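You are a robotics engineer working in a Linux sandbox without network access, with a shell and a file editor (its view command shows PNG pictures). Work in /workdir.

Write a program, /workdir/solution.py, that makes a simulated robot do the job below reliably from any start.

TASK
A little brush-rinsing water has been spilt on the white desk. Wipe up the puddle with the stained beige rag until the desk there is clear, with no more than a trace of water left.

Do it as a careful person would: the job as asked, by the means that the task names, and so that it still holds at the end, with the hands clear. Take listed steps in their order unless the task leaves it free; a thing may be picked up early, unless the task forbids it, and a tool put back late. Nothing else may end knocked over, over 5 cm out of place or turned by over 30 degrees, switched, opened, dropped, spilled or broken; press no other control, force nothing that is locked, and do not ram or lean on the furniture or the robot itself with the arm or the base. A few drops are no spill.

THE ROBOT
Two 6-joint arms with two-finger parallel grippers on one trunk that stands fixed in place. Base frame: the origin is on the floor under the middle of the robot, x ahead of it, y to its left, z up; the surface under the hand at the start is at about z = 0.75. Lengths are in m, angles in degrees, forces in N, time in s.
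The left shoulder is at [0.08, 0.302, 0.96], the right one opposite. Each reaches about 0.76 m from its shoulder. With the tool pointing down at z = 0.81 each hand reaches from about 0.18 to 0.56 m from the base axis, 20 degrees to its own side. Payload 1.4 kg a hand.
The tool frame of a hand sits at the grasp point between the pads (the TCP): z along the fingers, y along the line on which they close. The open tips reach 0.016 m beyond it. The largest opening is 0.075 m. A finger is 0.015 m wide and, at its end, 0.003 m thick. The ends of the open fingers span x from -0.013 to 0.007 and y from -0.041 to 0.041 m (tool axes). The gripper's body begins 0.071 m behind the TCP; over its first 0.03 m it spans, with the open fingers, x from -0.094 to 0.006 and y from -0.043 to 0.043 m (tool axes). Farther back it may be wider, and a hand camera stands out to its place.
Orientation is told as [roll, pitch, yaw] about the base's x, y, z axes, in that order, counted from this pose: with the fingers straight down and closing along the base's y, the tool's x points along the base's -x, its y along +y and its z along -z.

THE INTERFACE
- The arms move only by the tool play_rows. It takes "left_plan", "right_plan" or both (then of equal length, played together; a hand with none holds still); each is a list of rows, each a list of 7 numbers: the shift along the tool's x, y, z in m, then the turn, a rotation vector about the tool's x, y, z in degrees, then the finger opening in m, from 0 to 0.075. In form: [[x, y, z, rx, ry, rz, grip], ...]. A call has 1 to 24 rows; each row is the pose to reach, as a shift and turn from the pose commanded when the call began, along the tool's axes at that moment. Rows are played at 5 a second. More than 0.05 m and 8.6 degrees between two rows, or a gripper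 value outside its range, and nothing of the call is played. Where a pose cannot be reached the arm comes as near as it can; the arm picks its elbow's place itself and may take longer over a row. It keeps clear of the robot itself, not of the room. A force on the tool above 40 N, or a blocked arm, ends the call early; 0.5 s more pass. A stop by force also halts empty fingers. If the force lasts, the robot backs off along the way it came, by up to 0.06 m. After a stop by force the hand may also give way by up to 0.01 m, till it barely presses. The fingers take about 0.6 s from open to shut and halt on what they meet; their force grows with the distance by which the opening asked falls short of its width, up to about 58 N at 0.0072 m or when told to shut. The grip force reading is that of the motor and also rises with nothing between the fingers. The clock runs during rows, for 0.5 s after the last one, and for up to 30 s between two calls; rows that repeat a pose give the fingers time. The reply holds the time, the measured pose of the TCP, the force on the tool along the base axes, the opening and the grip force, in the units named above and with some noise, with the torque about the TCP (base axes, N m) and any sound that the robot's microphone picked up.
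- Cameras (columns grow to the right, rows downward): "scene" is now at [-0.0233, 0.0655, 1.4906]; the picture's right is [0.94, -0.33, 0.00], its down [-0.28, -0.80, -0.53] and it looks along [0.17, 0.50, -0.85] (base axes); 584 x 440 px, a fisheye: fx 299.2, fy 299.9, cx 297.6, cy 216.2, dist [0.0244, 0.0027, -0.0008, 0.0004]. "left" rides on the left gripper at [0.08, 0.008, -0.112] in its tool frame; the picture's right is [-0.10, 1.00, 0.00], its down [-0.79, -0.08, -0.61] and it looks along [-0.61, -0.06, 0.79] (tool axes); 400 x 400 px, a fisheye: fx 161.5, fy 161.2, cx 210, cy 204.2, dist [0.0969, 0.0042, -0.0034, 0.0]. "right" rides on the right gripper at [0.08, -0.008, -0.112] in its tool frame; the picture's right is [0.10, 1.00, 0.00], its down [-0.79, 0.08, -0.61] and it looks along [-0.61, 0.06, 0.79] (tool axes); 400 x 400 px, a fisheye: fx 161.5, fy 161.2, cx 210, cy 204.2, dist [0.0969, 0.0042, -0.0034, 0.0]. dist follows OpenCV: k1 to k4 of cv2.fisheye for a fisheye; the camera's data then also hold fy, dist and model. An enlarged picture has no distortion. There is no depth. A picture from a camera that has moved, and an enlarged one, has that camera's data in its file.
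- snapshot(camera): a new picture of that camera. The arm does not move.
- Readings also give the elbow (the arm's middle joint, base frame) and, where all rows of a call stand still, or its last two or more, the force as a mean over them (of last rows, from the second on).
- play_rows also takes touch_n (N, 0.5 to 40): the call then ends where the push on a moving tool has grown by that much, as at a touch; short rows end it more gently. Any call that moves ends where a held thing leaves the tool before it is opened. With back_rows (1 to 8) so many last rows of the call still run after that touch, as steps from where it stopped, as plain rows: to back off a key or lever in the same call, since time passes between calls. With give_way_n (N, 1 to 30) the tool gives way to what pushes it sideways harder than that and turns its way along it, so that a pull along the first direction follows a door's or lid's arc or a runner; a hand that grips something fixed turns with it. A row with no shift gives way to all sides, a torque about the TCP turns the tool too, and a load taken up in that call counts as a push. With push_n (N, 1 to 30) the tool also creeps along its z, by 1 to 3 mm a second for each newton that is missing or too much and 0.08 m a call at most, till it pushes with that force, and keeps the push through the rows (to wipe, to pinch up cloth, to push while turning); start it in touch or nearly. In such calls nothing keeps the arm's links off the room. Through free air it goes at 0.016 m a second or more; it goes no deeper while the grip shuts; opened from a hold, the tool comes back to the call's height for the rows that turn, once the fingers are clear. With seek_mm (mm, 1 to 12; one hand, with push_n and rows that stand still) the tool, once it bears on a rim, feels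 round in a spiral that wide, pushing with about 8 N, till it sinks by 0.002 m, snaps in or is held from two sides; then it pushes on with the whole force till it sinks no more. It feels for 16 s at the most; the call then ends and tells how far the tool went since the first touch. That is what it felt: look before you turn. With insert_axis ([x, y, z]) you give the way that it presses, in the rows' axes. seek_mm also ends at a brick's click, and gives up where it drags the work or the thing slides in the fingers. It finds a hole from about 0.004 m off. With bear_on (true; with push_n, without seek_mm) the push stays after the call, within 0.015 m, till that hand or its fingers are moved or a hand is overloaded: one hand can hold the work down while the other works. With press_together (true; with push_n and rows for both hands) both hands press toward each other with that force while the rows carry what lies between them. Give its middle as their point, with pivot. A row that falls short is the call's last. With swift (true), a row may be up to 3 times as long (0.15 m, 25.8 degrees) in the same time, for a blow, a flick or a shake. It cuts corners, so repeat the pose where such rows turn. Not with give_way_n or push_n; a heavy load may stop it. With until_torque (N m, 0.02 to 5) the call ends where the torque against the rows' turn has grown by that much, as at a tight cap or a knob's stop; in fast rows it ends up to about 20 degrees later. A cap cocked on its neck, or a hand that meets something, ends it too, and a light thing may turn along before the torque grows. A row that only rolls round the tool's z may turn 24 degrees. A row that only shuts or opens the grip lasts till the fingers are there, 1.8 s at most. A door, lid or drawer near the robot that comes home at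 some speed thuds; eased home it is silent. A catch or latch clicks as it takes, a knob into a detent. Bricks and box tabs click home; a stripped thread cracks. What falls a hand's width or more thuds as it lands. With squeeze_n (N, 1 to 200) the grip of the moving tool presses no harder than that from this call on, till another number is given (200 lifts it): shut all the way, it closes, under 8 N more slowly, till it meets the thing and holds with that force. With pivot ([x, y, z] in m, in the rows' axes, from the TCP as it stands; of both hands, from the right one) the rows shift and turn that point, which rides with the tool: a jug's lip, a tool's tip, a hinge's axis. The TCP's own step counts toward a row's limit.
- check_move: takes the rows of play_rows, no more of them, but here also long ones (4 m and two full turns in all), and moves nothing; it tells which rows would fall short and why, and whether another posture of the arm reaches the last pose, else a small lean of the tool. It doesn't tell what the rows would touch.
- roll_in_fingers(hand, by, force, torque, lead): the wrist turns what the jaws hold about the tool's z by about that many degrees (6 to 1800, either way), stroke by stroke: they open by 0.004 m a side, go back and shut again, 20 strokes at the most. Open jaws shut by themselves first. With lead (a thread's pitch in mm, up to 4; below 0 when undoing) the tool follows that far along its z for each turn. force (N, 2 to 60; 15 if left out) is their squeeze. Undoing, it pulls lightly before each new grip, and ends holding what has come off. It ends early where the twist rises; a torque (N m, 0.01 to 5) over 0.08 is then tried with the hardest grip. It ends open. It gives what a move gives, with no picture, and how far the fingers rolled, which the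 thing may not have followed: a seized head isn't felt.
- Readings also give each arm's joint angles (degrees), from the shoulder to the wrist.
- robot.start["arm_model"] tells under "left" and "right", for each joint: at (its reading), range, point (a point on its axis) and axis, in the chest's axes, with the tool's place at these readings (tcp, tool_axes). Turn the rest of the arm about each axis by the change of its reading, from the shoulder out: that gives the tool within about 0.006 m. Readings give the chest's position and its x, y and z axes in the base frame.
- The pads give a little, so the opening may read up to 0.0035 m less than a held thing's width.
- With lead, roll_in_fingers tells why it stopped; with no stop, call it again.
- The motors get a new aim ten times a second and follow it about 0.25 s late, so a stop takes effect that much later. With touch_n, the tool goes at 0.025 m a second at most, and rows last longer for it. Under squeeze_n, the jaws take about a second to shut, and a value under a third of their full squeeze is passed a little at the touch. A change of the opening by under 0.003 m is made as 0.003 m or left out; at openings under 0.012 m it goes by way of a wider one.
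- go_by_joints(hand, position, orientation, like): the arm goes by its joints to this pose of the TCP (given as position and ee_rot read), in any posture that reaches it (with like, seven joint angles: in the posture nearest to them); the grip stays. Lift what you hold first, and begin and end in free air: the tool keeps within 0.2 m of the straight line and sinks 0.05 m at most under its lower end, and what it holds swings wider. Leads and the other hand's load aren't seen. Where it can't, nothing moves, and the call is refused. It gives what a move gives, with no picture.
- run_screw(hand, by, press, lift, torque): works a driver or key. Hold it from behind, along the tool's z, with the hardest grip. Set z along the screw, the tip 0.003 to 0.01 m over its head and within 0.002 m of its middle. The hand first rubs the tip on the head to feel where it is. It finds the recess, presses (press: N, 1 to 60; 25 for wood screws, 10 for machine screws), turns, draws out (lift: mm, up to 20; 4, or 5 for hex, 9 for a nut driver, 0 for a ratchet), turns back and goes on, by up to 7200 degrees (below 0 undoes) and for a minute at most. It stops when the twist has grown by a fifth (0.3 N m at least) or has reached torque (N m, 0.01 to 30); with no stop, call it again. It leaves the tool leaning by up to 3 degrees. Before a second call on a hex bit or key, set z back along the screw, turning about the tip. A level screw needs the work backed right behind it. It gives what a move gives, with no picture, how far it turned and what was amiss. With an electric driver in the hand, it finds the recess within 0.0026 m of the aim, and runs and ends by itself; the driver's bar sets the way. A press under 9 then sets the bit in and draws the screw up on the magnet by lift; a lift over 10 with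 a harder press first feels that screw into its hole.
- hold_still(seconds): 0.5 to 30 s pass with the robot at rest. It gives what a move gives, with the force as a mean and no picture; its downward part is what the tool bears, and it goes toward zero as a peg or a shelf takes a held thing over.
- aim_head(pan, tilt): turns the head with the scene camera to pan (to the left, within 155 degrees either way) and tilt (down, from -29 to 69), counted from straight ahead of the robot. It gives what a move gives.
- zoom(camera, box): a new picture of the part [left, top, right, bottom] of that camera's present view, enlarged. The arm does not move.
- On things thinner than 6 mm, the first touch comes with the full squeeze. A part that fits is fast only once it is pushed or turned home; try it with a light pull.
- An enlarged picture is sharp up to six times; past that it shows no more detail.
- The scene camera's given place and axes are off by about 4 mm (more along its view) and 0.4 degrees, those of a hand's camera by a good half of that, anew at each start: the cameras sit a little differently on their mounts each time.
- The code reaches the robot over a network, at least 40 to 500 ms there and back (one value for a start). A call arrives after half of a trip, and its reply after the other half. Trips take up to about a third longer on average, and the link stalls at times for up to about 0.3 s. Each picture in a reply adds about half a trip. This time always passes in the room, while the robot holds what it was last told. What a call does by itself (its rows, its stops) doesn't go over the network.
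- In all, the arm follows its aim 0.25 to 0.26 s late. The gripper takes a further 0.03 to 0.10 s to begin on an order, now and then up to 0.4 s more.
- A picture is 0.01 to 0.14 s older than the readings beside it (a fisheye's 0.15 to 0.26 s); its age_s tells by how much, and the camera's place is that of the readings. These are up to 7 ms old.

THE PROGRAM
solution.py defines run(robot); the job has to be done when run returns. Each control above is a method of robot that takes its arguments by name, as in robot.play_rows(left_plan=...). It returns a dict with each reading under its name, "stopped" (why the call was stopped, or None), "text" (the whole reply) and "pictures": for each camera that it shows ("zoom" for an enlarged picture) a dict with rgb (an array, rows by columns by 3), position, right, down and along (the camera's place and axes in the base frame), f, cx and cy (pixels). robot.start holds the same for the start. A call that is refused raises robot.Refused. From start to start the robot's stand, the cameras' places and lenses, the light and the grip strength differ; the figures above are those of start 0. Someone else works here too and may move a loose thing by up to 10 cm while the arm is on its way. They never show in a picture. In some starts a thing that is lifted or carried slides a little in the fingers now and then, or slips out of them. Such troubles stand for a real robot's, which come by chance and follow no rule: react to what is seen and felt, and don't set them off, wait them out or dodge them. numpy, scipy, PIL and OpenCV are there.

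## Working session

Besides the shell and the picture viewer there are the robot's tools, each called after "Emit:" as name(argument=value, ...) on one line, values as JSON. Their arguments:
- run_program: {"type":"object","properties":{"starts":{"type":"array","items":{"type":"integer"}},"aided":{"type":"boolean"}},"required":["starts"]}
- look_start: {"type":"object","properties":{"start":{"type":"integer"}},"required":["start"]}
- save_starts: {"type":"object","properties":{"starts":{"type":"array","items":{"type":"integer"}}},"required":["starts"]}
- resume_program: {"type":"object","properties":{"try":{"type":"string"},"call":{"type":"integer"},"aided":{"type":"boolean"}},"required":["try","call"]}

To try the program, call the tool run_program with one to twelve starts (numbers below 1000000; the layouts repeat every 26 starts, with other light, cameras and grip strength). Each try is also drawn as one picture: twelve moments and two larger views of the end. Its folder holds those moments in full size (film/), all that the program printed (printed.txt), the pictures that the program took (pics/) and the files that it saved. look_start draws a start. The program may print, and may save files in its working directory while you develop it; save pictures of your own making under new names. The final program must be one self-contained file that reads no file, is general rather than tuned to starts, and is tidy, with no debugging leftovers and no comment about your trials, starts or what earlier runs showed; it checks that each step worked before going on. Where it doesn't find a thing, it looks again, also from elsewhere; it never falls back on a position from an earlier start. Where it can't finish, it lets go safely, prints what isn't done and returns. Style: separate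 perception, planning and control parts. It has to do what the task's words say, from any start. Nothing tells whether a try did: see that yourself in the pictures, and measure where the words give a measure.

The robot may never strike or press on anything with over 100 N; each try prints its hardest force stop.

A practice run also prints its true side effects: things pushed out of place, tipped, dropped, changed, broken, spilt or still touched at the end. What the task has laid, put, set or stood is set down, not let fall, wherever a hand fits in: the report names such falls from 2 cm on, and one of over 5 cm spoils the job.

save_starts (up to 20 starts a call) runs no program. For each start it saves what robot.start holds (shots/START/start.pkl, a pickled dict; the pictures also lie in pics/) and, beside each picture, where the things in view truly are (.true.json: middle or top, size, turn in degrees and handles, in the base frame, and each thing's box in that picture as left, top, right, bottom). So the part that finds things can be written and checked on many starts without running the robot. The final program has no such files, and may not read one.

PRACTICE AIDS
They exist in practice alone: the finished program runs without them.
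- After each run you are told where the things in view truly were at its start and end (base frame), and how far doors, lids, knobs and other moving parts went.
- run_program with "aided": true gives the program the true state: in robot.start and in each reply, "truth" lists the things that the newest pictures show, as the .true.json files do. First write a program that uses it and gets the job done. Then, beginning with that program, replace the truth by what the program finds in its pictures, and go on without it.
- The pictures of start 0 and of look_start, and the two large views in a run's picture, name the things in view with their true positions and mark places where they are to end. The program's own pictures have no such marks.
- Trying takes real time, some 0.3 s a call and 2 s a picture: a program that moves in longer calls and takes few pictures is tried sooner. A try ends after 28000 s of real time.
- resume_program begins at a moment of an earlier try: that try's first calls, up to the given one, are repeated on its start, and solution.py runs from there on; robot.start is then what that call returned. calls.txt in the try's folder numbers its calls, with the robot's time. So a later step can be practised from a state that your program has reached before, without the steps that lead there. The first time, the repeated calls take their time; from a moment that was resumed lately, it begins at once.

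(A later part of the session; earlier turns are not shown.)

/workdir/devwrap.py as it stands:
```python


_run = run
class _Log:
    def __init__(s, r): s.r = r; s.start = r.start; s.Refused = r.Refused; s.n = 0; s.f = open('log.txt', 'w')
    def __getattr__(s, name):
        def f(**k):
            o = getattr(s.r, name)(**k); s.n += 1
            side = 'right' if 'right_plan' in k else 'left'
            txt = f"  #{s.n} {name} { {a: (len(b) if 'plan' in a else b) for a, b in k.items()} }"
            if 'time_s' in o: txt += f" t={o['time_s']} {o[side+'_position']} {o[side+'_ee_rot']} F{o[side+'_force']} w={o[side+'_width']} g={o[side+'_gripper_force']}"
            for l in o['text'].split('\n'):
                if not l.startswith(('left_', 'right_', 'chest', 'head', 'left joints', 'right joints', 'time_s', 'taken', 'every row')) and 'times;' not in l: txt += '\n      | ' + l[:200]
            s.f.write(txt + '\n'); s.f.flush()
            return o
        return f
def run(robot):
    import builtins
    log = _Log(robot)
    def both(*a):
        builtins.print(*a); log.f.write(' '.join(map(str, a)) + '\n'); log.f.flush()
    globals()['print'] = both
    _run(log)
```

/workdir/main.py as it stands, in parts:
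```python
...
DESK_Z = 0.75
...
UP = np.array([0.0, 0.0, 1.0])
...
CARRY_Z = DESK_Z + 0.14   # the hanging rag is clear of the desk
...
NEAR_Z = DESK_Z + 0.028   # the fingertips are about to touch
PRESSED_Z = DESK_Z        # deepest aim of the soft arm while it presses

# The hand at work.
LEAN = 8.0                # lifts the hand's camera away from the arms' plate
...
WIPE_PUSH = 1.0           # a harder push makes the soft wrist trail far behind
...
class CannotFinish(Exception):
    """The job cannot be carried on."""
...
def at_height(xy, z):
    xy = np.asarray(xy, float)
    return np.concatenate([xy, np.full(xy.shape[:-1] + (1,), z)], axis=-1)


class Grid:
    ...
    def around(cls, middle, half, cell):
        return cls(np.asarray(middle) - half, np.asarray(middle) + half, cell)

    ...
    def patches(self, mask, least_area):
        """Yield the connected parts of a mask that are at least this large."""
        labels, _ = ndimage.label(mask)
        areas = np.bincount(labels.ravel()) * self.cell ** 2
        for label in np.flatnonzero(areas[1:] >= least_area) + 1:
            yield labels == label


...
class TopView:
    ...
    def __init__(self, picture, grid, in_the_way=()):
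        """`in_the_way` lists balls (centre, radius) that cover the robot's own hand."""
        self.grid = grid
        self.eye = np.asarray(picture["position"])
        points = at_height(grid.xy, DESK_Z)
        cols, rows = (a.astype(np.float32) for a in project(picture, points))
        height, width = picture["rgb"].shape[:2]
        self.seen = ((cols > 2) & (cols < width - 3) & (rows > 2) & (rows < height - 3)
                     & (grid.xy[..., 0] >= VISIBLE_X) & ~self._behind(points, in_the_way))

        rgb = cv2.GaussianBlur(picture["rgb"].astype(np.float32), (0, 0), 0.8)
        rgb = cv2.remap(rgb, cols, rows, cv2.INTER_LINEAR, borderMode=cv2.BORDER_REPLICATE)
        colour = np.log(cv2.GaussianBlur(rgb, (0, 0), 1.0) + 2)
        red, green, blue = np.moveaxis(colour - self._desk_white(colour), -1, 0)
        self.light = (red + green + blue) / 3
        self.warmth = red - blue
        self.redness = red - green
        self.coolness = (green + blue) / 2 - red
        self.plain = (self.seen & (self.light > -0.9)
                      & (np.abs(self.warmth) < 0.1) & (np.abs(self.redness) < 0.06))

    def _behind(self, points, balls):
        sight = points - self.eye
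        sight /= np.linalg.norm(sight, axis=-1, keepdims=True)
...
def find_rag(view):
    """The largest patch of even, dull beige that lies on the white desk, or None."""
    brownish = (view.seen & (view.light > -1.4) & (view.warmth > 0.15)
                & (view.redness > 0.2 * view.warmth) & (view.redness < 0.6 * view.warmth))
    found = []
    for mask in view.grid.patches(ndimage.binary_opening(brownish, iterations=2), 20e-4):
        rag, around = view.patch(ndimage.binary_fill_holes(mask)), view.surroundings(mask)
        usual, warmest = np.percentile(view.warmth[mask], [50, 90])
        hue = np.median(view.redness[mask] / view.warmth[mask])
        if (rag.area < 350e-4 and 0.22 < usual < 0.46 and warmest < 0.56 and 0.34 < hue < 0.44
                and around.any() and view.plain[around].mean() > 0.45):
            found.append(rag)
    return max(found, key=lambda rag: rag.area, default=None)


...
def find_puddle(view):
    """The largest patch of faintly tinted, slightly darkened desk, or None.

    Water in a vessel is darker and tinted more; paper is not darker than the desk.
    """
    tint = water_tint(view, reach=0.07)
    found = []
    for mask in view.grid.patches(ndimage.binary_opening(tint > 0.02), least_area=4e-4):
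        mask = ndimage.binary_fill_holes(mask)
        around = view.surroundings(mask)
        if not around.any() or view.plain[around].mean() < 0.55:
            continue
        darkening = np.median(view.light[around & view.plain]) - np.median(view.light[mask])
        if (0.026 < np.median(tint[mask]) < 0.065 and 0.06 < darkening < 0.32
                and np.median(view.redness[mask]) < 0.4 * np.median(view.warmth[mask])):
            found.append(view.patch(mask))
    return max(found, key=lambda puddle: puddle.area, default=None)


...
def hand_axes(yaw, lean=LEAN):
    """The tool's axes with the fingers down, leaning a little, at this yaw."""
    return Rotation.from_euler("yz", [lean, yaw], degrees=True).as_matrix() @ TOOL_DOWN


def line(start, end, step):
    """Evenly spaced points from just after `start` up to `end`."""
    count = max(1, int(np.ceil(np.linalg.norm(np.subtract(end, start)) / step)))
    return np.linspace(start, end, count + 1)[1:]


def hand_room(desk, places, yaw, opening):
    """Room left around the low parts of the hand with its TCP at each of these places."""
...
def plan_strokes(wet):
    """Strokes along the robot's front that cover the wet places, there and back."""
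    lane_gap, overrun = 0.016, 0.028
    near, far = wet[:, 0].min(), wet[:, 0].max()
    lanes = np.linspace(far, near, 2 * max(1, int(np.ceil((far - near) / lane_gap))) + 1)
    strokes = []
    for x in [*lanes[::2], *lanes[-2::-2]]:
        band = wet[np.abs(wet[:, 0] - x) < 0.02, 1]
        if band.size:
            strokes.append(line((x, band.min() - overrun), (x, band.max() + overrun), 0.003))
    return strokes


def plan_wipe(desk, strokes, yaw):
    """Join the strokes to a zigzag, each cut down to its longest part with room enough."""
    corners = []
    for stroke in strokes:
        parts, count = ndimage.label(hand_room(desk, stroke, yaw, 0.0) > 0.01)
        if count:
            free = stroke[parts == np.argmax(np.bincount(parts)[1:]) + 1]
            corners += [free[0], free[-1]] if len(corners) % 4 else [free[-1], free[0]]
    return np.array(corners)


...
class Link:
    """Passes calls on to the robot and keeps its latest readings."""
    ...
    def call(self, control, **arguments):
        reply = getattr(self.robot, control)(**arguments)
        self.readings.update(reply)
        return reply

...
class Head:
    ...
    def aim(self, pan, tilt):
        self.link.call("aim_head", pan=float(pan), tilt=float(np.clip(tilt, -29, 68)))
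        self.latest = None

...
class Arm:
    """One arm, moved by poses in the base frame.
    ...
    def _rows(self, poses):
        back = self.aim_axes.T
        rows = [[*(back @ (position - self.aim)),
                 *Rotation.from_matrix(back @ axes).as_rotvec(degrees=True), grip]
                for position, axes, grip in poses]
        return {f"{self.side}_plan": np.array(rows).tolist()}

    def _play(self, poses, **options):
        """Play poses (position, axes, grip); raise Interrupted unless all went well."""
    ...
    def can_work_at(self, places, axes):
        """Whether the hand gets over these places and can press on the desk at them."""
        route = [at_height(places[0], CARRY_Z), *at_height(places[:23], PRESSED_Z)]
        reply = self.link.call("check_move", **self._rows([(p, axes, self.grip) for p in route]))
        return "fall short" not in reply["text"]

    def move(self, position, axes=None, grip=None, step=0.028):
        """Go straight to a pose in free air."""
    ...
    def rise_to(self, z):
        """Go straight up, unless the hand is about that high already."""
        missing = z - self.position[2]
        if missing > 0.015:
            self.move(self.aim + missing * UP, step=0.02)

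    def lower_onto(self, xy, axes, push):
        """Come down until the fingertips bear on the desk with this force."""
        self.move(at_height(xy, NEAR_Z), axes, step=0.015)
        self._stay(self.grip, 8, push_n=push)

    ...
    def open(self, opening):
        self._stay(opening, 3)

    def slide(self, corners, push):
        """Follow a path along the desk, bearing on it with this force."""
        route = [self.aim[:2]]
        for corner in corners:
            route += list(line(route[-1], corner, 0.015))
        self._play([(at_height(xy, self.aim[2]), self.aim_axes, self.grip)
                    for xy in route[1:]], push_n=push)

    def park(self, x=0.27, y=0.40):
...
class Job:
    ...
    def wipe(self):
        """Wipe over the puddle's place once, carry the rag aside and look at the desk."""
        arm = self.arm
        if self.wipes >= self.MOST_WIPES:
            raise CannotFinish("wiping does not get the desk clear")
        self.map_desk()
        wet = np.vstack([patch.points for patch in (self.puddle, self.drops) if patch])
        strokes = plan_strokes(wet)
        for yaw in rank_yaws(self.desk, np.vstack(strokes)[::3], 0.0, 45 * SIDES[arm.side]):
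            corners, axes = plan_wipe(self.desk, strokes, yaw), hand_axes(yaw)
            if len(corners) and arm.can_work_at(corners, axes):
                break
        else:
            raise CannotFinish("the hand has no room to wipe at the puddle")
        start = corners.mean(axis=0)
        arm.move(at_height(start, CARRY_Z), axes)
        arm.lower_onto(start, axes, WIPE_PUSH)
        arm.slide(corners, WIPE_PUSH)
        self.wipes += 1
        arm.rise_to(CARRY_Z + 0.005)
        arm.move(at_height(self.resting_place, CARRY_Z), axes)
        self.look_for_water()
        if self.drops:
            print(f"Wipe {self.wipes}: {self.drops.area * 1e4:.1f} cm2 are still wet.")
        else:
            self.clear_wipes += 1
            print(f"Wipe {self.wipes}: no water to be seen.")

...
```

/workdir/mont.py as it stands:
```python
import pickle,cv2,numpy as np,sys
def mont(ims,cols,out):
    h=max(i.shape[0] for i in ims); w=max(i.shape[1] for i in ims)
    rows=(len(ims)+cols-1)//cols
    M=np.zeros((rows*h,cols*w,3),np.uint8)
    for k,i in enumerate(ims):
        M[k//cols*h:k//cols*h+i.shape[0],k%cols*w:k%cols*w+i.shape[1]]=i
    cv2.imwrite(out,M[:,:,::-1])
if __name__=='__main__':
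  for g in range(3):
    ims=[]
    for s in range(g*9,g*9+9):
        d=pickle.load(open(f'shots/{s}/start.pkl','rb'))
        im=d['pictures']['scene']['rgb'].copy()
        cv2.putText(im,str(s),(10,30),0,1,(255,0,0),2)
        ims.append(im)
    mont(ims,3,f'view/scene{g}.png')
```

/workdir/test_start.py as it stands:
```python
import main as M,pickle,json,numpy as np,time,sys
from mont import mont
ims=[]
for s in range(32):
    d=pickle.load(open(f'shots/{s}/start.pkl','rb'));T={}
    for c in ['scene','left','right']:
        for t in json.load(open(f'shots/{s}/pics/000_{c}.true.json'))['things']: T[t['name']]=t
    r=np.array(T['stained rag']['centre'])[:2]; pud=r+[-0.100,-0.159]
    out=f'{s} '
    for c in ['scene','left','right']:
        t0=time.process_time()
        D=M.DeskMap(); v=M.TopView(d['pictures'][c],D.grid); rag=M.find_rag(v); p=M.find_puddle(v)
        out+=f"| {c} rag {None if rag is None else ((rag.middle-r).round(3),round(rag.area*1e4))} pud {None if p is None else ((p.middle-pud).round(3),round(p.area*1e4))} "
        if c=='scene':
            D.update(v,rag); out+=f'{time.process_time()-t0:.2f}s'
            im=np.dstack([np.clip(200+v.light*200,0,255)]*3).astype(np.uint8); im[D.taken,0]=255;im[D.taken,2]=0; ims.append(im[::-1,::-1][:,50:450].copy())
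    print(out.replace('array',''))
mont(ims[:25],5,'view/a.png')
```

```bash
cd /workdir && cp main.py main_zigzag.py && python - <<'EOF'
s=open('main.py').read()
def rep(a,b):
    global s
    assert s.count(a)==1,(s.count(a),a)
    s=s.replace(a,b)
rep('''    """Join the strokes to a zigzag, each cut down to its longest part with room enough."""
    corners = []
    for stroke in strokes:
        parts, count = ndimage.label(hand_room(desk, stroke, yaw, 0.0) > 0.01)
        if count:
            free = stroke[parts == np.argmax(np.bincount(parts)[1:]) + 1]
            corners += [free[0], free[-1]] if len(corners) % 4 else [free[-1], free[0]]
    return np.array(corners)
''','''    """Start and end of each stroke, cut down to its longest part with room enough.

    They run so that the fingertips trail the wrist: pushed ahead of it, they may dig in.
    """
    ends = []
    for stroke in strokes:
        parts, count = ndimage.label(hand_room(desk, stroke, yaw, 0.0) > 0.01)
        if count:
            free = stroke[parts == np.argmax(np.bincount(parts)[1:]) + 1]
            ends.append(free[[0, -1]] if yaw >= 0 else free[[-1, 0]])
    return np.array(ends)
''')
rep('''    """Strokes along the robot's front that cover the wet places, there and back."""''',
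    '''    """Strokes along the robot's front that cover the wet places, in two interlaced sets."""''')
rep('''    def slide(self, corners, push):
        """Follow a path along the desk, bearing on it with this force."""
        route = [self.aim[:2]]
        for corner in corners:
            route += list(line(route[-1], corner, 0.015))
        self._play([(at_height(xy, self.aim[2]), self.aim_axes, self.grip)
                    for xy in route[1:]], push_n=push)
''','''    def _follow(self, route, **options):
        self._play([(position, self.aim_axes, self.grip) for position in route], **options)

    def skim_to(self, xy):
        """Go on to another place on the desk with the fingertips lifted just off it."""
        start, end = self.aim, at_height(xy, self.aim[2])
        lift = SKIM_LIFT * UP
        self._follow([start + lift, start + lift, *line(start + lift, end + lift, 0.018),
                      end + lift / 2, end])

    def slide_to(self, xy, push):
        """Go along the desk, bearing on it with this force."""
        start, end = self.aim, at_height(xy, self.aim[2])
        self._follow([start, start, *line(start, end, 0.015)], push_n=push)
''')
rep('''PRESSED_Z = DESK_Z        # deepest aim of the soft arm while it presses
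''','''PRESSED_Z = DESK_Z        # deepest aim of the soft arm while it presses
SKIM_LIFT = 0.018         # takes the fingertips off the desk and leaves the rag on it
''')
rep('''            corners, axes = plan_wipe(self.desk, strokes, yaw), hand_axes(yaw)
            if len(corners) and arm.can_work_at(corners, axes):
                break
        else:
            raise CannotFinish("the hand has no room to wipe at the puddle")
        start = corners.mean(axis=0)
        arm.move(at_height(start, CARRY_Z), axes)
        arm.lower_onto(start, axes, WIPE_PUSH)
        arm.slide(corners, WIPE_PUSH)
''','''            ends, axes = plan_wipe(self.desk, strokes, yaw), hand_axes(yaw)
            if len(ends) and arm.can_work_at(np.vstack(ends), axes):
                break
        else:
            raise CannotFinish("the hand has no room to wipe at the puddle")
        middle = ends.mean(axis=(0, 1))
        arm.move(at_height(middle, CARRY_Z), axes)
        arm.lower_onto(middle, axes, WIPE_PUSH)
        for start, end in ends:
            arm.skim_to(start)
            arm.slide_to(end, WIPE_PUSH)
''')
# surroundings of the puddle
rep('''        self.plain = (self.seen & (self.light > -0.9)
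                      & (np.abs(self.warmth) < 0.1) & (np.abs(self.redness) < 0.06))
''','''        self.plain = (self.seen & (self.light > -0.9)
                      & (np.abs(self.warmth) < 0.1) & (np.abs(self.redness) < 0.06))
        self.brownish = (self.seen & (self.light > -1.4) & (self.warmth > 0.15)
                         & (np.abs(self.redness - 0.4 * self.warmth) < 0.2 * self.warmth))
''')
rep('''    brownish = (view.seen & (view.light > -1.4) & (view.warmth > 0.15)
                & (view.redness > 0.2 * view.warmth) & (view.redness < 0.6 * view.warmth))
    found = []
    for mask in view.grid.patches(ndimage.binary_opening(brownish, iterations=2), 20e-4):
''','''    found = []
    for mask in view.grid.patches(ndimage.binary_opening(view.brownish, iterations=2), 20e-4):
''')
rep('''        if not around.any() or view.plain[around].mean() < 0.55:
            continue
''','''        if (not around.any() or view.plain[around].mean() < 0.5
                or (view.plain | view.brownish)[around].mean() < 0.8):
            continue
''')
open('main.py','w').write(s)
EOF
python test_start.py | python -c "
import sys,re
for l in sys.stdin:
    ps=re.findall(r'pud (None|\(\(\[\s*(\S+?)\s*,\s*(\S+?)\s*\]\), (\d+)\))',l)
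    print(l.split()[0],['None' if p[0]=='None' else ('ok' if abs(float(p[1]))+abs(float(p[2]))<0.08 else 'BAD') for p in ps],end='; ')
"
cat > tail3.py <<'EOF'
def run(robot):
    r=_Log(robot)
    L=Link(r); L.call('hold_still',seconds=0.5); a=Arm(L,'left'); a.grip=0.0
    c=np.array([0.258,0.117])
    ends=[[c+[x,y] for y in (-0.058,0.058)] for x in [0.028,0.0,-0.028,-0.014,0.014]]
    for yaw in (45,75,45):
        r.f.write(f'{yaw}\n'); axes=hand_axes(yaw)
        try:
            a.move(at_height(c,CARRY_Z),axes); a.lower_onto(c,axes,1)
            for p,q in ends: a.skim_to(p); a.slide_to(q,1)
        except Interrupted as e: pass
        a.rise_to(CARRY_Z)
    r.f.flush()
EOF
cat main.py devwrap.py tail3.py > solution.py
```

```text
0 ['ok', 'ok', 'ok']; 1 ['ok', 'ok', 'ok']; 2 ['ok', 'ok', 'ok']; 3 ['ok', 'ok', 'ok']; 4 ['ok', 'ok', 'ok']; 5 ['ok', 'ok', 'ok']; 6 ['ok', 'ok', 'ok']; 7 ['ok', 'ok', 'ok']; 8 ['ok', 'ok', 'ok']; 9 ['ok', 'ok', 'ok']; 10 ['ok', 'ok', 'ok']; 11 ['ok', 'ok', 'ok']; 12 ['ok', 'ok', 'ok']; 13 ['ok', 'ok', 'ok']; 14 ['ok', 'ok', 'ok']; 15 ['ok', 'ok', 'ok']; 16 ['ok', 'ok', 'ok']; 17 ['ok', 'ok', 'ok']; 18 ['ok', 'ok', 'ok']; 19 ['ok', 'ok', 'ok']; 20 ['ok', 'ok', 'ok']; 21 ['ok', 'ok', 'ok']; 22 ['ok', 'ok', 'ok']; 23 ['ok', 'ok', 'ok']; 24 ['ok', 'ok', 'ok']; 25 ['ok', 'ok', 'ok']; 26 ['ok', 'ok', 'ok']; 27 ['ok', 'ok', 'ok']; 28 ['ok', 'ok', 'ok']; 29 ['ok', 'BAD', 'ok']; 30 ['ok', 'ok', 'ok']; 31 ['ok', 'ok', 'ok']; 
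```

Emit:
resume_program(try="015_start22", call=51)

```text
start 22: the program ran to its end; ended at 180 s after 38 calls; force stops 0; side effects: rag is still touched; picture: runs/018_start22/film.png
truly, at the start (base frame, m): stained rag middle [0.359, 0.284, 0.757], its own corners [[0.423, 0.229, 0.753], [0.352, 0.199, 0.751], [0.266, 0.313, 0.751], [0.362, 0.322, 0.751]], 71% lying open; yellow paint brush middle [0.384, -0.119, 0.837], turned -178.0 degrees; red paint brush middle [0.385, -0.132, 0.838], turned 179.0 degrees; rinsing cup middle [0.396, 0.037, 0.793], turned 180.0 degrees; wax dauber middle [0.392, -0.042, 0.785], turned 180.0 degrees; brush pot middle [0.405, -0.125, 0.8], turned 180.0 degrees; yellow jar cap middle [0.384, 0.446, 0.789], turned -90.0 degrees; yellow paint jar middle [0.384, 0.446, 0.771], turned -90.0 degrees; open wax tin middle [0.49, -0.095, 0.76], turned 180.0 degrees; black jar cap middle [0.386, 0.522, 0.789], turned -90.0 degrees; red jar cap middle [0.447, 0.466, 0.789], turned -90.0 degrees; black paint jar middle [0.386, 0.522, 0.771], turned -90.0 degrees; red paint jar middle [0.447, 0.466, 0.771], turned -90.0 degrees; grey insole middle [0.582, 0.023, 0.752], turned 3.0 degrees; green jar cap middle [0.51, 0.478, 0.789], turned -90.0 degrees; brown sneaker middle [0.529, -0.235, 0.801], turned -176.0 degrees
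truly, at the end (base frame, m): stained rag middle [0.273, 0.179, 0.868], its own corners [[0.303, 0.195, 0.848], [0.224, 0.159, 0.843], [0.228, 0.151, 0.842], [0.305, 0.22, 0.851]], 16% lying open; rinsing cup middle [0.396, 0.037, 0.793], turned 180.0 degrees; wax dauber middle [0.392, -0.042, 0.785], turned 180.0 degrees; kitchen scale tare button middle [0.404, -0.505, 0.769], slid to -0.0 (shut 0.0, open 0.002); yellow jar cap middle [0.384, 0.446, 0.789], turned -90.0 degrees; kitchen scale middle [0.49, -0.45, 0.759], turned -90.0 degrees; yellow paint jar middle [0.384, 0.446, 0.771], turned -90.0 degrees; red paint brush middle [0.385, -0.132, 0.838], turned 179.0 degrees; brush pot middle [0.405, -0.125, 0.8], turned 180.0 degrees; red jar cap middle [0.447, 0.466, 0.789], turned -90.0 degrees; red paint jar middle [0.447, 0.466, 0.771], turned -90.0 degrees; brown sneaker middle [0.529, -0.235, 0.801], turned -176.0 degrees; open wax tin middle [0.49, -0.095, 0.76], turned 180.0 degrees; black jar cap middle [0.386, 0.522, 0.789], turned -90.0 degrees; grey insole middle [0.582, 0.023, 0.752], turned 3.0 degrees; paper tissue middle [0.627, 0.137, 0.757], its own corners [[0.739, 0.169, 0.761], [0.602, 0.213, 0.769], [0.506, 0.08, 0.75], [0.66, 0.083, 0.75]], 100% lying open
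truly, parts that move: kitchen scale tare button slides from 0 (shut) to 2 (open) mm: -0 at the start, -0 to -0 on the way, -0 at the end
```

```bash
cd /workdir && cat runs/018_start22/log.txt | cut -c1-200 | head -30
```

```text
  #1 hold_still {'seconds': 0.5} t=79.3 [0.2699, 0.1194, 0.8882] [0.6, 9.4, 29.9] F[1.0, 0.4, -2.4] w=0.0033 g=32.4
45
  #2 play_rows {'left_plan': 3} t=80.8 [0.2597, 0.1175, 0.8931] [-0.4, 7.6, 44.7] F[0.1, 2.3, -1.2] w=0.0033 g=33.0
  #3 play_rows {'left_plan': 8} t=83.5 [0.2588, 0.1164, 0.7803] [-0.5, 7.7, 44.9] F[-2.1, 1.8, 1.2] w=0.0033 g=33.0
  #4 play_rows {'left_plan': 8, 'push_n': 1} t=86.0 [0.2596, 0.1156, 0.7762] [-0.6, 7.7, 45.0] F[-0.6, 0.9, 1.0] w=0.0033 g=32.4
  #5 play_rows {'left_plan': 8} t=88.5 [0.2883, 0.058, 0.7774] [-0.9, 7.6, 44.9] F[-0.6, 0.1, 0.8] w=0.0033 g=32.6
  #6 play_rows {'left_plan': 10, 'push_n': 1} t=91.5 [0.2856, 0.1672, 0.7665] [-1.0, 8.7, 45.0] F[3.3, -2.5, -0.9] w=0.0033 g=33.0
  #7 play_rows {'left_plan': 11} t=94.6 [0.2577, 0.057, 0.7695] [-0.6, 8.0, 45.0] F[-0.4, 0.5, 2.3] w=0.0033 g=32.6
  #8 play_rows {'left_plan': 10, 'push_n': 1} t=97.5 [0.2616, 0.1578, 0.7669] [-3.3, 9.9, 44.7] F[1.5, -4.5, 3.9] w=0.0033 g=32.8
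  #9 play_rows {'left_plan': 11} t=100.6 [0.2281, 0.0565, 0.7689] [-0.3, 8.4, 45.1] F[-3.0, 4.9, 10.1] w=0.0033 g=32.2
  #10 play_rows {'left_plan': 10, 'push_n': 1} t=103.5 [0.2361, 0.1558, 0.7674] [-4.0, 10.3, 44.7] F[2.0, -3.4, 5.0] w=0.0033 g=32.8
  #11 play_rows {'left_plan': 11} t=106.6 [0.2416, 0.0564, 0.769] [-0.4, 8.4, 45.0] F[-1.8, 3.8, 9.1] w=0.0033 g=32.7
  #12 play_rows {'left_plan': 10, 'push_n': 1} t=109.5 [0.2497, 0.1547, 0.7675] [-4.1, 10.6, 44.8] F[2.4, -4.0, 5.1] w=0.0033 g=32.2
  #13 play_rows {'left_plan': 11} t=112.6 [0.2702, 0.0563, 0.7685] [-0.6, 8.4, 45.0] F[-3.4, 2.5, 9.4] w=0.0033 g=32.5
  #14 play_rows {'left_plan': 10, 'push_n': 1} t=115.6 [0.2768, 0.1534, 0.7672] [-4.2, 10.8, 44.8] F[2.7, -5.9, 6.0] w=0.0033 g=32.3
  #15 play_rows {'left_plan': 7} t=117.9 [0.2677, 0.1714, 0.876] [0.2, 8.6, 45.3] F[0.1, -1.1, -3.6] w=0.0033 g=33.1
75
  #16 play_rows {'left_plan': 5} t=119.8 [0.261, 0.1178, 0.8922] [-0.4, 7.7, 75.0] F[5.6, -1.8, 0.9] w=0.0033 g=32.2
  #17 play_rows {'left_plan': 8} t=122.4 [0.2598, 0.1169, 0.7812] [-0.8, 7.9, 74.8] F[0.9, 1.8, 3.1] w=0.0033 g=33.1
  #18 play_rows {'left_plan': 8, 'push_n': 1} t=124.9 [0.2599, 0.1165, 0.7757] [-0.8, 7.9, 74.8] F[0.5, 0.4, 0.8] w=0.0033 g=32.5
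  #19 play_rows {'left_plan': 8} t=127.4 [0.2848, 0.0584, 0.7763] [-0.6, 8.2, 74.6] F[-0.7, 0.7, 1.9] w=0.0033 g=32.3
  #20 play_rows {'left_plan': 10, 'push_n': 1} t=130.3 [0.2858, 0.1685, 0.7672] [-0.8, 9.0, 74.5] F[2.8, -1.8, -1.0] w=0.0033 g=32.3
  #21 play_rows {'left_plan': 11} t=133.5 [0.257, 0.0563, 0.7704] [-0.7, 8.3, 74.6] F[-1.0, 1.4, 3.1] w=0.0033 g=32.3
  #22 play_rows {'left_plan': 10, 'push_n': 1} t=136.4 [0.2598, 0.1584, 0.7672] [-1.8, 11.5, 74.2] F[1.8, -4.5, 1.5] w=0.0033 g=32.2
  #23 play_rows {'left_plan': 11} t=139.1 [0.2281, 0.0657, 0.7789] [-0.2, 8.1, 74.6] F[-3.1, 2.5, 2.7] w=0.0033 g=32.4
      | left hand out of reach, approached as far as the arm can: row 9 (row 9: joint 6 at its end (1 is at the shoulder); short by 0.007 m and 0.0 degrees)
  #24 play_rows {'left_plan': 6} t=141.2 [0.2277, 0.0658, 0.8863] [0.4, 7.8, 74.6] F[0.1, 1.4, -2.8] w=0.0033 g=32.7
45
  #25 play_rows {'left_plan': 5} t=143.1 [0.2587, 0.1148, 0.8935] [-0.7, 7.6, 45.3] F[-3.9, 1.0, 0.0] w=0.0033 g=32.5
  #26 play_rows {'left_plan': 8} t=145.7 [0.2622, 0.1143, 0.7807] [-0.3, 7.8, 45.1] F[-0.7, -0.7, 2.2] w=0.0033 g=32.7
```

```bash
cd /workdir && python - <<'EOF'
s=open('main.py').read()
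def rep(a,b):
    global s
    assert s.count(a)==1,(s.count(a),a)
    s=s.replace(a,b)
rep('''        self._follow([start + lift, start + lift, *line(start + lift, end + lift, 0.018),
                      end + lift / 2, end])
''','''        self._follow([start + lift, start + lift, *line(start + lift, end + lift, 0.018),
                      end + lift / 4])
''')
rep('''        route = [at_height(places[0], CARRY_Z), *at_height(places[:23], PRESSED_Z)]
        reply = self.link.call("check_move", **self._rows([(p, axes, self.grip) for p in route]))
        return "fall short" not in reply["text"]
''','''        for z in (NEAR_Z + SKIM_LIFT, PRESSED_Z):
            route = [at_height(np.mean(places, axis=0), CARRY_Z), *at_height(places[:23], z)]
            rows = self._rows([(position, axes, self.grip) for position in route])
            if "fall short" in self.link.call("check_move", **rows)["text"]:
                return False
        return True
''')
rep("lane_gap, overrun = 0.016, 0.028","lane_gap, overrun = 0.016, 0.033")
open('main.py','w').write(s)
EOF
cat main.py devwrap.py > solution.py
```

```text
(no output)
```

Emit:
run_program(starts=[25,26,27,28,29,30])

```text
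start 25: the program ran to its end; ended at 183 s after 94 calls; force stops 0; side effects: none; picture: runs/019_start25/film.png
truly, at the start (base frame, m): stained rag middle [0.359, 0.284, 0.757], its own corners [[0.423, 0.229, 0.753], [0.352, 0.199, 0.751], [0.266, 0.313, 0.751], [0.362, 0.322, 0.751]], 71% lying open; rinsing cup middle [0.396, 0.037, 0.793], turned 180.0 degrees; wax dauber middle [0.392, -0.042, 0.785], turned 180.0 degrees; yellow paint brush middle [0.384, -0.119, 0.837], turned -178.0 degrees; red paint brush middle [0.385, -0.132, 0.838], turned 179.0 degrees; brush pot middle [0.405, -0.125, 0.8], turned 180.0 degrees; yellow jar cap middle [0.384, 0.446, 0.789], turned -90.0 degrees; open wax tin middle [0.49, -0.095, 0.76], turned 180.0 degrees; yellow paint jar middle [0.384, 0.446, 0.771], turned -90.0 degrees; black jar cap middle [0.386, 0.522, 0.789], turned -90.0 degrees; red jar cap middle [0.447, 0.466, 0.789], turned -90.0 degrees; black paint jar middle [0.386, 0.522, 0.771], turned -90.0 degrees; red paint jar middle [0.447, 0.466, 0.771], turned -90.0 degrees; grey insole middle [0.582, 0.023, 0.752], turned 3.0 degrees; green jar cap middle [0.51, 0.478, 0.789], turned -90.0 degrees; paper tissue middle [0.627, 0.137, 0.757], its own corners [[0.739, 0.169, 0.761], [0.602, 0.213, 0.769], [0.506, 0.08, 0.75], [0.66, 0.083, 0.75]], 100% lying open
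truly, at the end (base frame, m): stained rag middle [0.362, 0.29, 0.76], its own corners [[0.384, 0.298, 0.75], [0.35, 0.268, 0.752], [0.319, 0.258, 0.751], [0.399, 0.307, 0.761]], 30% lying open; yellow jar cap middle [0.384, 0.446, 0.789], turned -90.0 degrees; yellow paint jar middle [0.384, 0.446, 0.771], turned -90.0 degrees; black jar cap middle [0.386, 0.522, 0.789], turned -90.0 degrees; red jar cap middle [0.447, 0.466, 0.789], turned -90.0 degrees; black paint jar middle [0.386, 0.522, 0.771], turned -90.0 degrees; red paint jar middle [0.447, 0.466, 0.771], turned -90.0 degrees; kitchen scale middle [0.49, -0.45, 0.759], turned -90.0 degrees; green jar cap middle [0.51, 0.478, 0.789], turned -90.0 degrees; red paint brush middle [0.385, -0.132, 0.838], turned 179.0 degrees; green paint jar middle [0.51, 0.478, 0.771], turned -90.0 degrees; yellow paint brush middle [0.384, -0.119, 0.837], turned -178.0 degrees; brush pot middle [0.405, -0.125, 0.8], turned 180.0 degrees; brown sneaker middle [0.529, -0.235, 0.801], turned -176.0 degrees; white paint jar middle [0.574, 0.412, 0.771], turned -90.0 degrees; white shoelace middle [0.495, -0.605, 0.752]
truly, parts that move: kitchen scale tare button slides from 0 (shut) to 2 (open) mm: -0 at the start, -0 to -0 on the way, -0 at the end
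Puddle of 25 cm2 at [0.257 0.124].
Rag taken at [0.351 0.284].
Wipe 1: no water to be seen.
Wipe 2: no water to be seen.
Done: the desk is clear and the rag lies back in its place.

start 26: the program ran to its end; ended at 178 s after 94 calls; force stops 0; side effects: none; picture: runs/019_start26/film.png
truly, at the start (base frame, m): stained rag middle [0.409, 0.284, 0.757], its own corners [[0.473, 0.229, 0.753], [0.402, 0.199, 0.751], [0.316, 0.313, 0.751], [0.412, 0.322, 0.751]], 71% lying open; yellow jar cap middle [0.434, 0.446, 0.789], turned -90.0 degrees; rinsing cup middle [0.446, 0.037, 0.793], turned 180.0 degrees; yellow paint jar middle [0.434, 0.446, 0.771], turned -90.0 degrees; wax dauber middle [0.442, -0.042, 0.785], turned 180.0 degrees; black jar cap middle [0.436, 0.522, 0.789], turned -90.0 degrees; yellow paint brush middle [0.434, -0.119, 0.837], turned -178.0 degrees; red jar cap middle [0.497, 0.466, 0.789], turned -90.0 degrees; red paint brush middle [0.435, -0.132, 0.838], turned 179.0 degrees; black paint jar middle [0.436, 0.522, 0.771], turned -90.0 degrees; red paint jar middle [0.497, 0.466, 0.771], turned -90.0 degrees; brush pot middle [0.455, -0.125, 0.8], turned 180.0 degrees; green jar cap middle [0.56, 0.478, 0.789], turned -90.0 degrees; green paint jar middle [0.56, 0.478, 0.771], turned -90.0 degrees; middle desk drawer middle [0.259, 0.225, 0.633], slid to 0.0 (shut 0.0, open 0.22); open wax tin middle [0.54, -0.095, 0.76], turned 180.0 degrees
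truly, at the end (base frame, m): stained rag middle [0.414, 0.286, 0.761], its own corners [[0.471, 0.307, 0.751], [0.403, 0.259, 0.751], [0.383, 0.289, 0.75], [0.44, 0.31, 0.754]], 30% lying open; yellow jar cap middle [0.434, 0.446, 0.789], turned -90.0 degrees; yellow paint jar middle [0.434, 0.446, 0.771], turned -90.0 degrees; black jar cap middle [0.436, 0.522, 0.789], turned -90.0 degrees; black paint jar middle [0.436, 0.522, 0.771], turned -90.0 degrees; red jar cap middle [0.497, 0.466, 0.789], turned -90.0 degrees; red paint jar middle [0.497, 0.466, 0.771], turned -90.0 degrees; red paint brush middle [0.435, -0.132, 0.838], turned 179.0 degrees; green jar cap middle [0.56, 0.478, 0.789], turned -90.0 degrees; kitchen scale middle [0.54, -0.45, 0.759], turned -90.0 degrees; yellow paint brush middle [0.434, -0.119, 0.837], turned -178.0 degrees; green paint jar middle [0.56, 0.478, 0.771], turned -90.0 degrees; brush pot middle [0.455, -0.125, 0.8], turned 180.0 degrees; brown sneaker middle [0.579, -0.235, 0.801], turned -176.0 degrees; white paint jar middle [0.624, 0.412, 0.771], turned -90.0 degrees; white shoelace middle [0.545, -0.605, 0.752]
truly, parts that move: middle desk drawer slides from 0 (shut) to 220 (open) mm: 0 at the start, 0 to 0 on the way, 0 at the end; kitchen scale tare button slides from 0 (shut) to 2 (open) mm: -0 at the start, -0 to -0 on the way, -0 at the end; right desk drawer slides from 0 (shut) to 220 (open) mm: 0 at the start, 0 to 0 on the way, 0 at the end
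Puddle of 25 cm2 at [0.302 0.12 ].
Rag taken at [0.4   0.285].
Wipe 1: no water to be seen.
Wipe 2: no water to be seen.
Done: the desk is clear and the rag lies back in its place.

start 27: the program ran to its end; ended at 155 s after 94 calls; force stops 0; side effects: none; picture: runs/019_start27/film.png
truly, at the start (base frame, m): stained rag middle [0.359, 0.234, 0.757], its own corners [[0.423, 0.179, 0.753], [0.352, 0.149, 0.751], [0.266, 0.263, 0.751], [0.362, 0.272, 0.751]], 71% lying open; yellow jar cap middle [0.384, 0.396, 0.789], turned -90.0 degrees; yellow paint jar middle [0.384, 0.396, 0.771], turned -90.0 degrees; black jar cap middle [0.386, 0.472, 0.789], turned -90.0 degrees; rinsing cup middle [0.396, -0.013, 0.793], turned 180.0 degrees; red jar cap middle [0.447, 0.416, 0.789], turned -90.0 degrees; black paint jar middle [0.386, 0.472, 0.771], turned -90.0 degrees; red paint jar middle [0.447, 0.416, 0.771], turned -90.0 degrees; wax dauber middle [0.392, -0.092, 0.785], turned 180.0 degrees; yellow paint brush middle [0.384, -0.169, 0.837], turned -178.0 degrees; red paint brush middle [0.385, -0.182, 0.838], turned 179.0 degrees; green jar cap middle [0.51, 0.428, 0.789], turned -90.0 degrees; brush pot middle [0.405, -0.175, 0.8], turned 180.0 degrees; green paint jar middle [0.51, 0.428, 0.771], turned -90.0 degrees; white paint jar middle [0.574, 0.362, 0.771], turned -90.0 degrees; open wax tin middle [0.49, -0.145, 0.76], turned 180.0 degrees
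truly, at the end (base frame, m): stained rag middle [0.368, 0.233, 0.76], its own corners [[0.432, 0.226, 0.751], [0.346, 0.239, 0.752], [0.329, 0.216, 0.757], [0.414, 0.272, 0.752]], 28% lying open; yellow jar cap middle [0.384, 0.396, 0.789], turned -90.0 degrees; black jar cap middle [0.386, 0.472, 0.789], turned -90.0 degrees; yellow paint jar middle [0.384, 0.396, 0.771], turned -90.0 degrees; black paint jar middle [0.386, 0.472, 0.771], turned -90.0 degrees; red jar cap middle [0.447, 0.416, 0.789], turned -90.0 degrees; red paint brush middle [0.385, -0.182, 0.838], turned 179.0 degrees; red paint jar middle [0.447, 0.416, 0.771], turned -90.0 degrees; kitchen scale tare button middle [0.404, -0.555, 0.769], slid to -0.0 (shut 0.0, open 0.002); green jar cap middle [0.51, 0.428, 0.789], turned -90.0 degrees; brush pot middle [0.405, -0.175, 0.8], turned 180.0 degrees; green paint jar middle [0.51, 0.428, 0.771], turned -90.0 degrees; kitchen scale middle [0.49, -0.5, 0.759], turned -90.0 degrees; brown sneaker middle [0.529, -0.285, 0.801], turned -176.0 degrees; white paint jar middle [0.574, 0.362, 0.771], turned -90.0 degrees; mixing cup middle [0.585, 0.438, 0.773], turned 180.0 degrees
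truly, parts that move: kitchen scale tare button slides from 0 (shut) to 2 (open) mm: -0 at the start, -0 to -0 on the way, -0 at the end; right desk drawer slides from 0 (shut) to 220 (open) mm: 0 at the start, 0 to 0 on the way, 0 at the end
Puddle of 24 cm2 at [0.256 0.067].
Rag taken at [0.348 0.23 ].
Wipe 1: no water to be seen.
Wipe 2: no water to be seen.
Done: the desk is clear and the rag lies back in its place.

start 28: the program ran to its end; ended at 163 s after 93 calls; force stops 0; side effects: none; picture: runs/019_start28/film.png
truly, at the start (base frame, m): stained rag middle [0.359, 0.284, 0.757], its own corners [[0.423, 0.229, 0.753], [0.352, 0.199, 0.751], [0.266, 0.313, 0.751], [0.362, 0.322, 0.751]], 71% lying open; yellow paint brush middle [0.384, -0.119, 0.837], turned -178.0 degrees; red paint brush middle [0.385, -0.132, 0.838], turned 179.0 degrees; rinsing cup middle [0.396, 0.037, 0.793], turned 180.0 degrees; wax dauber middle [0.392, -0.042, 0.785], turned 180.0 degrees; yellow jar cap middle [0.384, 0.446, 0.789], turned -90.0 degrees; brush pot middle [0.405, -0.125, 0.8], turned 180.0 degrees; yellow paint jar middle [0.384, 0.446, 0.771], turned -90.0 degrees; black jar cap middle [0.386, 0.522, 0.789], turned -90.0 degrees; red jar cap middle [0.447, 0.466, 0.789], turned -90.0 degrees; black paint jar middle [0.386, 0.522, 0.771], turned -90.0 degrees; red paint jar middle [0.447, 0.466, 0.771], turned -90.0 degrees; open wax tin middle [0.49, -0.095, 0.76], turned 180.0 degrees; green jar cap middle [0.51, 0.478, 0.789], turned -90.0 degrees; green paint jar middle [0.51, 0.478, 0.771], turned -90.0 degrees; white paint jar middle [0.574, 0.412, 0.771], turned -90.0 degrees
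truly, at the end (base frame, m): stained rag middle [0.375, 0.295, 0.761], its own corners [[0.413, 0.326, 0.756], [0.346, 0.279, 0.751], [0.33, 0.277, 0.75], [0.41, 0.344, 0.756]], 25% lying open; yellow jar cap middle [0.384, 0.446, 0.789], turned -90.0 degrees; yellow paint jar middle [0.384, 0.446, 0.771], turned -90.0 degrees; black jar cap middle [0.386, 0.522, 0.789], turned -90.0 degrees; red jar cap middle [0.447, 0.466, 0.789], turned -90.0 degrees; black paint jar middle [0.386, 0.522, 0.771], turned -90.0 degrees; red paint jar middle [0.447, 0.466, 0.771], turned -90.0 degrees; green jar cap middle [0.51, 0.478, 0.789], turned -90.0 degrees; kitchen scale middle [0.49, -0.45, 0.759], turned -90.0 degrees; red paint brush middle [0.385, -0.132, 0.838], turned 179.0 degrees; green paint jar middle [0.51, 0.478, 0.771], turned -90.0 degrees; yellow paint brush middle [0.384, -0.119, 0.837], turned -178.0 degrees; brush pot middle [0.405, -0.125, 0.8], turned 180.0 degrees; brown sneaker middle [0.529, -0.235, 0.801], turned -176.0 degrees; white paint jar middle [0.574, 0.412, 0.771], turned -90.0 degrees; white shoelace middle [0.495, -0.605, 0.752]
truly, parts that move: kitchen scale tare button slides from 0 (shut) to 2 (open) mm: -0 at the start, -0 to -0 on the way, -0 at the end
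Puddle of 25 cm2 at [0.26 0.12].
Rag taken at [0.347 0.286].
Wipe 1: no water to be seen.
Wipe 2: no water to be seen.
Done: the desk is clear and the rag lies back in its place.

start 29: the program ran to its end; ended at 152 s after 94 calls; force stops 0; side effects: none; picture: runs/019_start29/film.png
truly, at the start (base frame, m): stained rag middle [0.409, 0.284, 0.757], its own corners [[0.473, 0.229, 0.753], [0.402, 0.199, 0.751], [0.316, 0.313, 0.751], [0.412, 0.322, 0.751]], 71% lying open; yellow paint brush middle [0.434, -0.119, 0.837], turned -178.0 degrees; rinsing cup middle [0.446, 0.037, 0.793], turned 180.0 degrees; wax dauber middle [0.442, -0.042, 0.785], turned 180.0 degrees; yellow jar cap middle [0.434, 0.446, 0.789], turned -90.0 degrees; brush pot middle [0.455, -0.125, 0.8], turned 180.0 degrees; black jar cap middle [0.436, 0.522, 0.789], turned -90.0 degrees; yellow paint jar middle [0.434, 0.446, 0.771], turned -90.0 degrees; black paint jar middle [0.436, 0.522, 0.771], turned -90.0 degrees; red jar cap middle [0.497, 0.466, 0.789], turned -90.0 degrees; red paint jar middle [0.497, 0.466, 0.771], turned -90.0 degrees; open wax tin middle [0.54, -0.095, 0.76], turned 180.0 degrees; green jar cap middle [0.56, 0.478, 0.789], turned -90.0 degrees; green paint jar middle [0.56, 0.478, 0.771], turned -90.0 degrees; white paint jar middle [0.624, 0.412, 0.771], turned -90.0 degrees; grey insole middle [0.632, 0.023, 0.752], turned 3.0 degrees
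truly, at the end (base frame, m): stained rag middle [0.42, 0.297, 0.762], its own corners [[0.472, 0.324, 0.751], [0.404, 0.268, 0.75], [0.38, 0.298, 0.751], [0.452, 0.34, 0.754]], 28% lying open; yellow jar cap middle [0.434, 0.446, 0.789], turned -90.0 degrees; yellow paint jar middle [0.434, 0.446, 0.771], turned -90.0 degrees; black jar cap middle [0.436, 0.522, 0.789], turned -90.0 degrees; black paint jar middle [0.436, 0.522, 0.771], turned -90.0 degrees; red jar cap middle [0.497, 0.466, 0.789], turned -90.0 degrees; red paint jar middle [0.497, 0.466, 0.771], turned -90.0 degrees; red paint brush middle [0.435, -0.132, 0.838], turned 179.0 degrees; yellow paint brush middle [0.434, -0.119, 0.837], turned -178.0 degrees; kitchen scale middle [0.54, -0.45, 0.759], turned -90.0 degrees; green jar cap middle [0.56, 0.478, 0.789], turned -90.0 degrees; green paint jar middle [0.56, 0.478, 0.771], turned -90.0 degrees; brush pot middle [0.455, -0.125, 0.8], turned 180.0 degrees; brown sneaker middle [0.579, -0.235, 0.801], turned -176.0 degrees; white shoelace middle [0.545, -0.605, 0.752]; white paint jar middle [0.624, 0.412, 0.771], turned -90.0 degrees
truly, parts that move: kitchen scale tare button slides from 0 (shut) to 2 (open) mm: -0 at the start, -0 to -0 on the way, -0 at the end; right desk drawer slides from 0 (shut) to 220 (open) mm: 0 at the start, 0 to 0 on the way, 0 at the end
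Puddle of 25 cm2 at [0.31  0.119].
Rag taken at [0.398 0.285].
Wipe 1: no water to be seen.
Wipe 2: no water to be seen.
Done: the desk is clear and the rag lies back in its place.

start 30: the program ran to its end; ended at 170 s after 94 calls; force stops 0; side effects: none; picture: runs/019_start30/film.png
truly, at the start (base frame, m): stained rag middle [0.359, 0.234, 0.757], its own corners [[0.423, 0.179, 0.753], [0.352, 0.149, 0.751], [0.266, 0.263, 0.751], [0.362, 0.272, 0.751]], 71% lying open; rinsing cup middle [0.396, -0.013, 0.793], turned 180.0 degrees; wax dauber middle [0.392, -0.092, 0.785], turned 180.0 degrees; yellow paint brush middle [0.384, -0.169, 0.837], turned -178.0 degrees; red paint brush middle [0.385, -0.182, 0.838], turned 179.0 degrees; yellow jar cap middle [0.384, 0.396, 0.789], turned -90.0 degrees; brush pot middle [0.405, -0.175, 0.8], turned 180.0 degrees; black jar cap middle [0.386, 0.472, 0.789], turned -90.0 degrees; yellow paint jar middle [0.384, 0.396, 0.771], turned -90.0 degrees; red jar cap middle [0.447, 0.416, 0.789], turned -90.0 degrees; black paint jar middle [0.386, 0.472, 0.771], turned -90.0 degrees; red paint jar middle [0.447, 0.416, 0.771], turned -90.0 degrees; open wax tin middle [0.49, -0.145, 0.76], turned 180.0 degrees; green jar cap middle [0.51, 0.428, 0.789], turned -90.0 degrees; green paint jar middle [0.51, 0.428, 0.771], turned -90.0 degrees; grey insole middle [0.582, -0.027, 0.752], turned 3.0 degrees
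truly, at the end (base frame, m): stained rag middle [0.37, 0.235, 0.761], its own corners [[0.429, 0.236, 0.752], [0.352, 0.229, 0.75], [0.323, 0.204, 0.755], [0.4, 0.273, 0.754]], 27% lying open; yellow jar cap middle [0.384, 0.396, 0.789], turned -90.0 degrees; black jar cap middle [0.386, 0.472, 0.789], turned -90.0 degrees; yellow paint jar middle [0.384, 0.396, 0.771], turned -90.0 degrees; black paint jar middle [0.386, 0.472, 0.771], turned -90.0 degrees; red jar cap middle [0.447, 0.416, 0.789], turned -90.0 degrees; red paint brush middle [0.385, -0.182, 0.838], turned 179.0 degrees; red paint jar middle [0.447, 0.416, 0.771], turned -90.0 degrees; yellow paint brush middle [0.384, -0.169, 0.837], turned -178.0 degrees; kitchen scale tare button middle [0.404, -0.555, 0.769], slid to -0.0 (shut 0.0, open 0.002); green jar cap middle [0.51, 0.428, 0.789], turned -90.0 degrees; brush pot middle [0.405, -0.175, 0.8], turned 180.0 degrees; green paint jar middle [0.51, 0.428, 0.771], turned -90.0 degrees; kitchen scale middle [0.49, -0.5, 0.759], turned -90.0 degrees; brown sneaker middle [0.529, -0.285, 0.801], turned -176.0 degrees; white paint jar middle [0.574, 0.362, 0.771], turned -90.0 degrees
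truly, parts that move: kitchen scale tare button slides from 0 (shut) to 2 (open) mm: -0 at the start, -0 to -0 on the way, -0 at the end; right desk drawer slides from 0 (shut) to 220 (open) mm: 0 at the start, 0 to 0 on the way, 0 at the end
Puddle of 24 cm2 at [0.258 0.066].
Rag taken at [0.344 0.235].
Wipe 1: no water to be seen.
Wipe 2: no water to be seen.
Done: the desk is clear and the rag lies back in its place.
```

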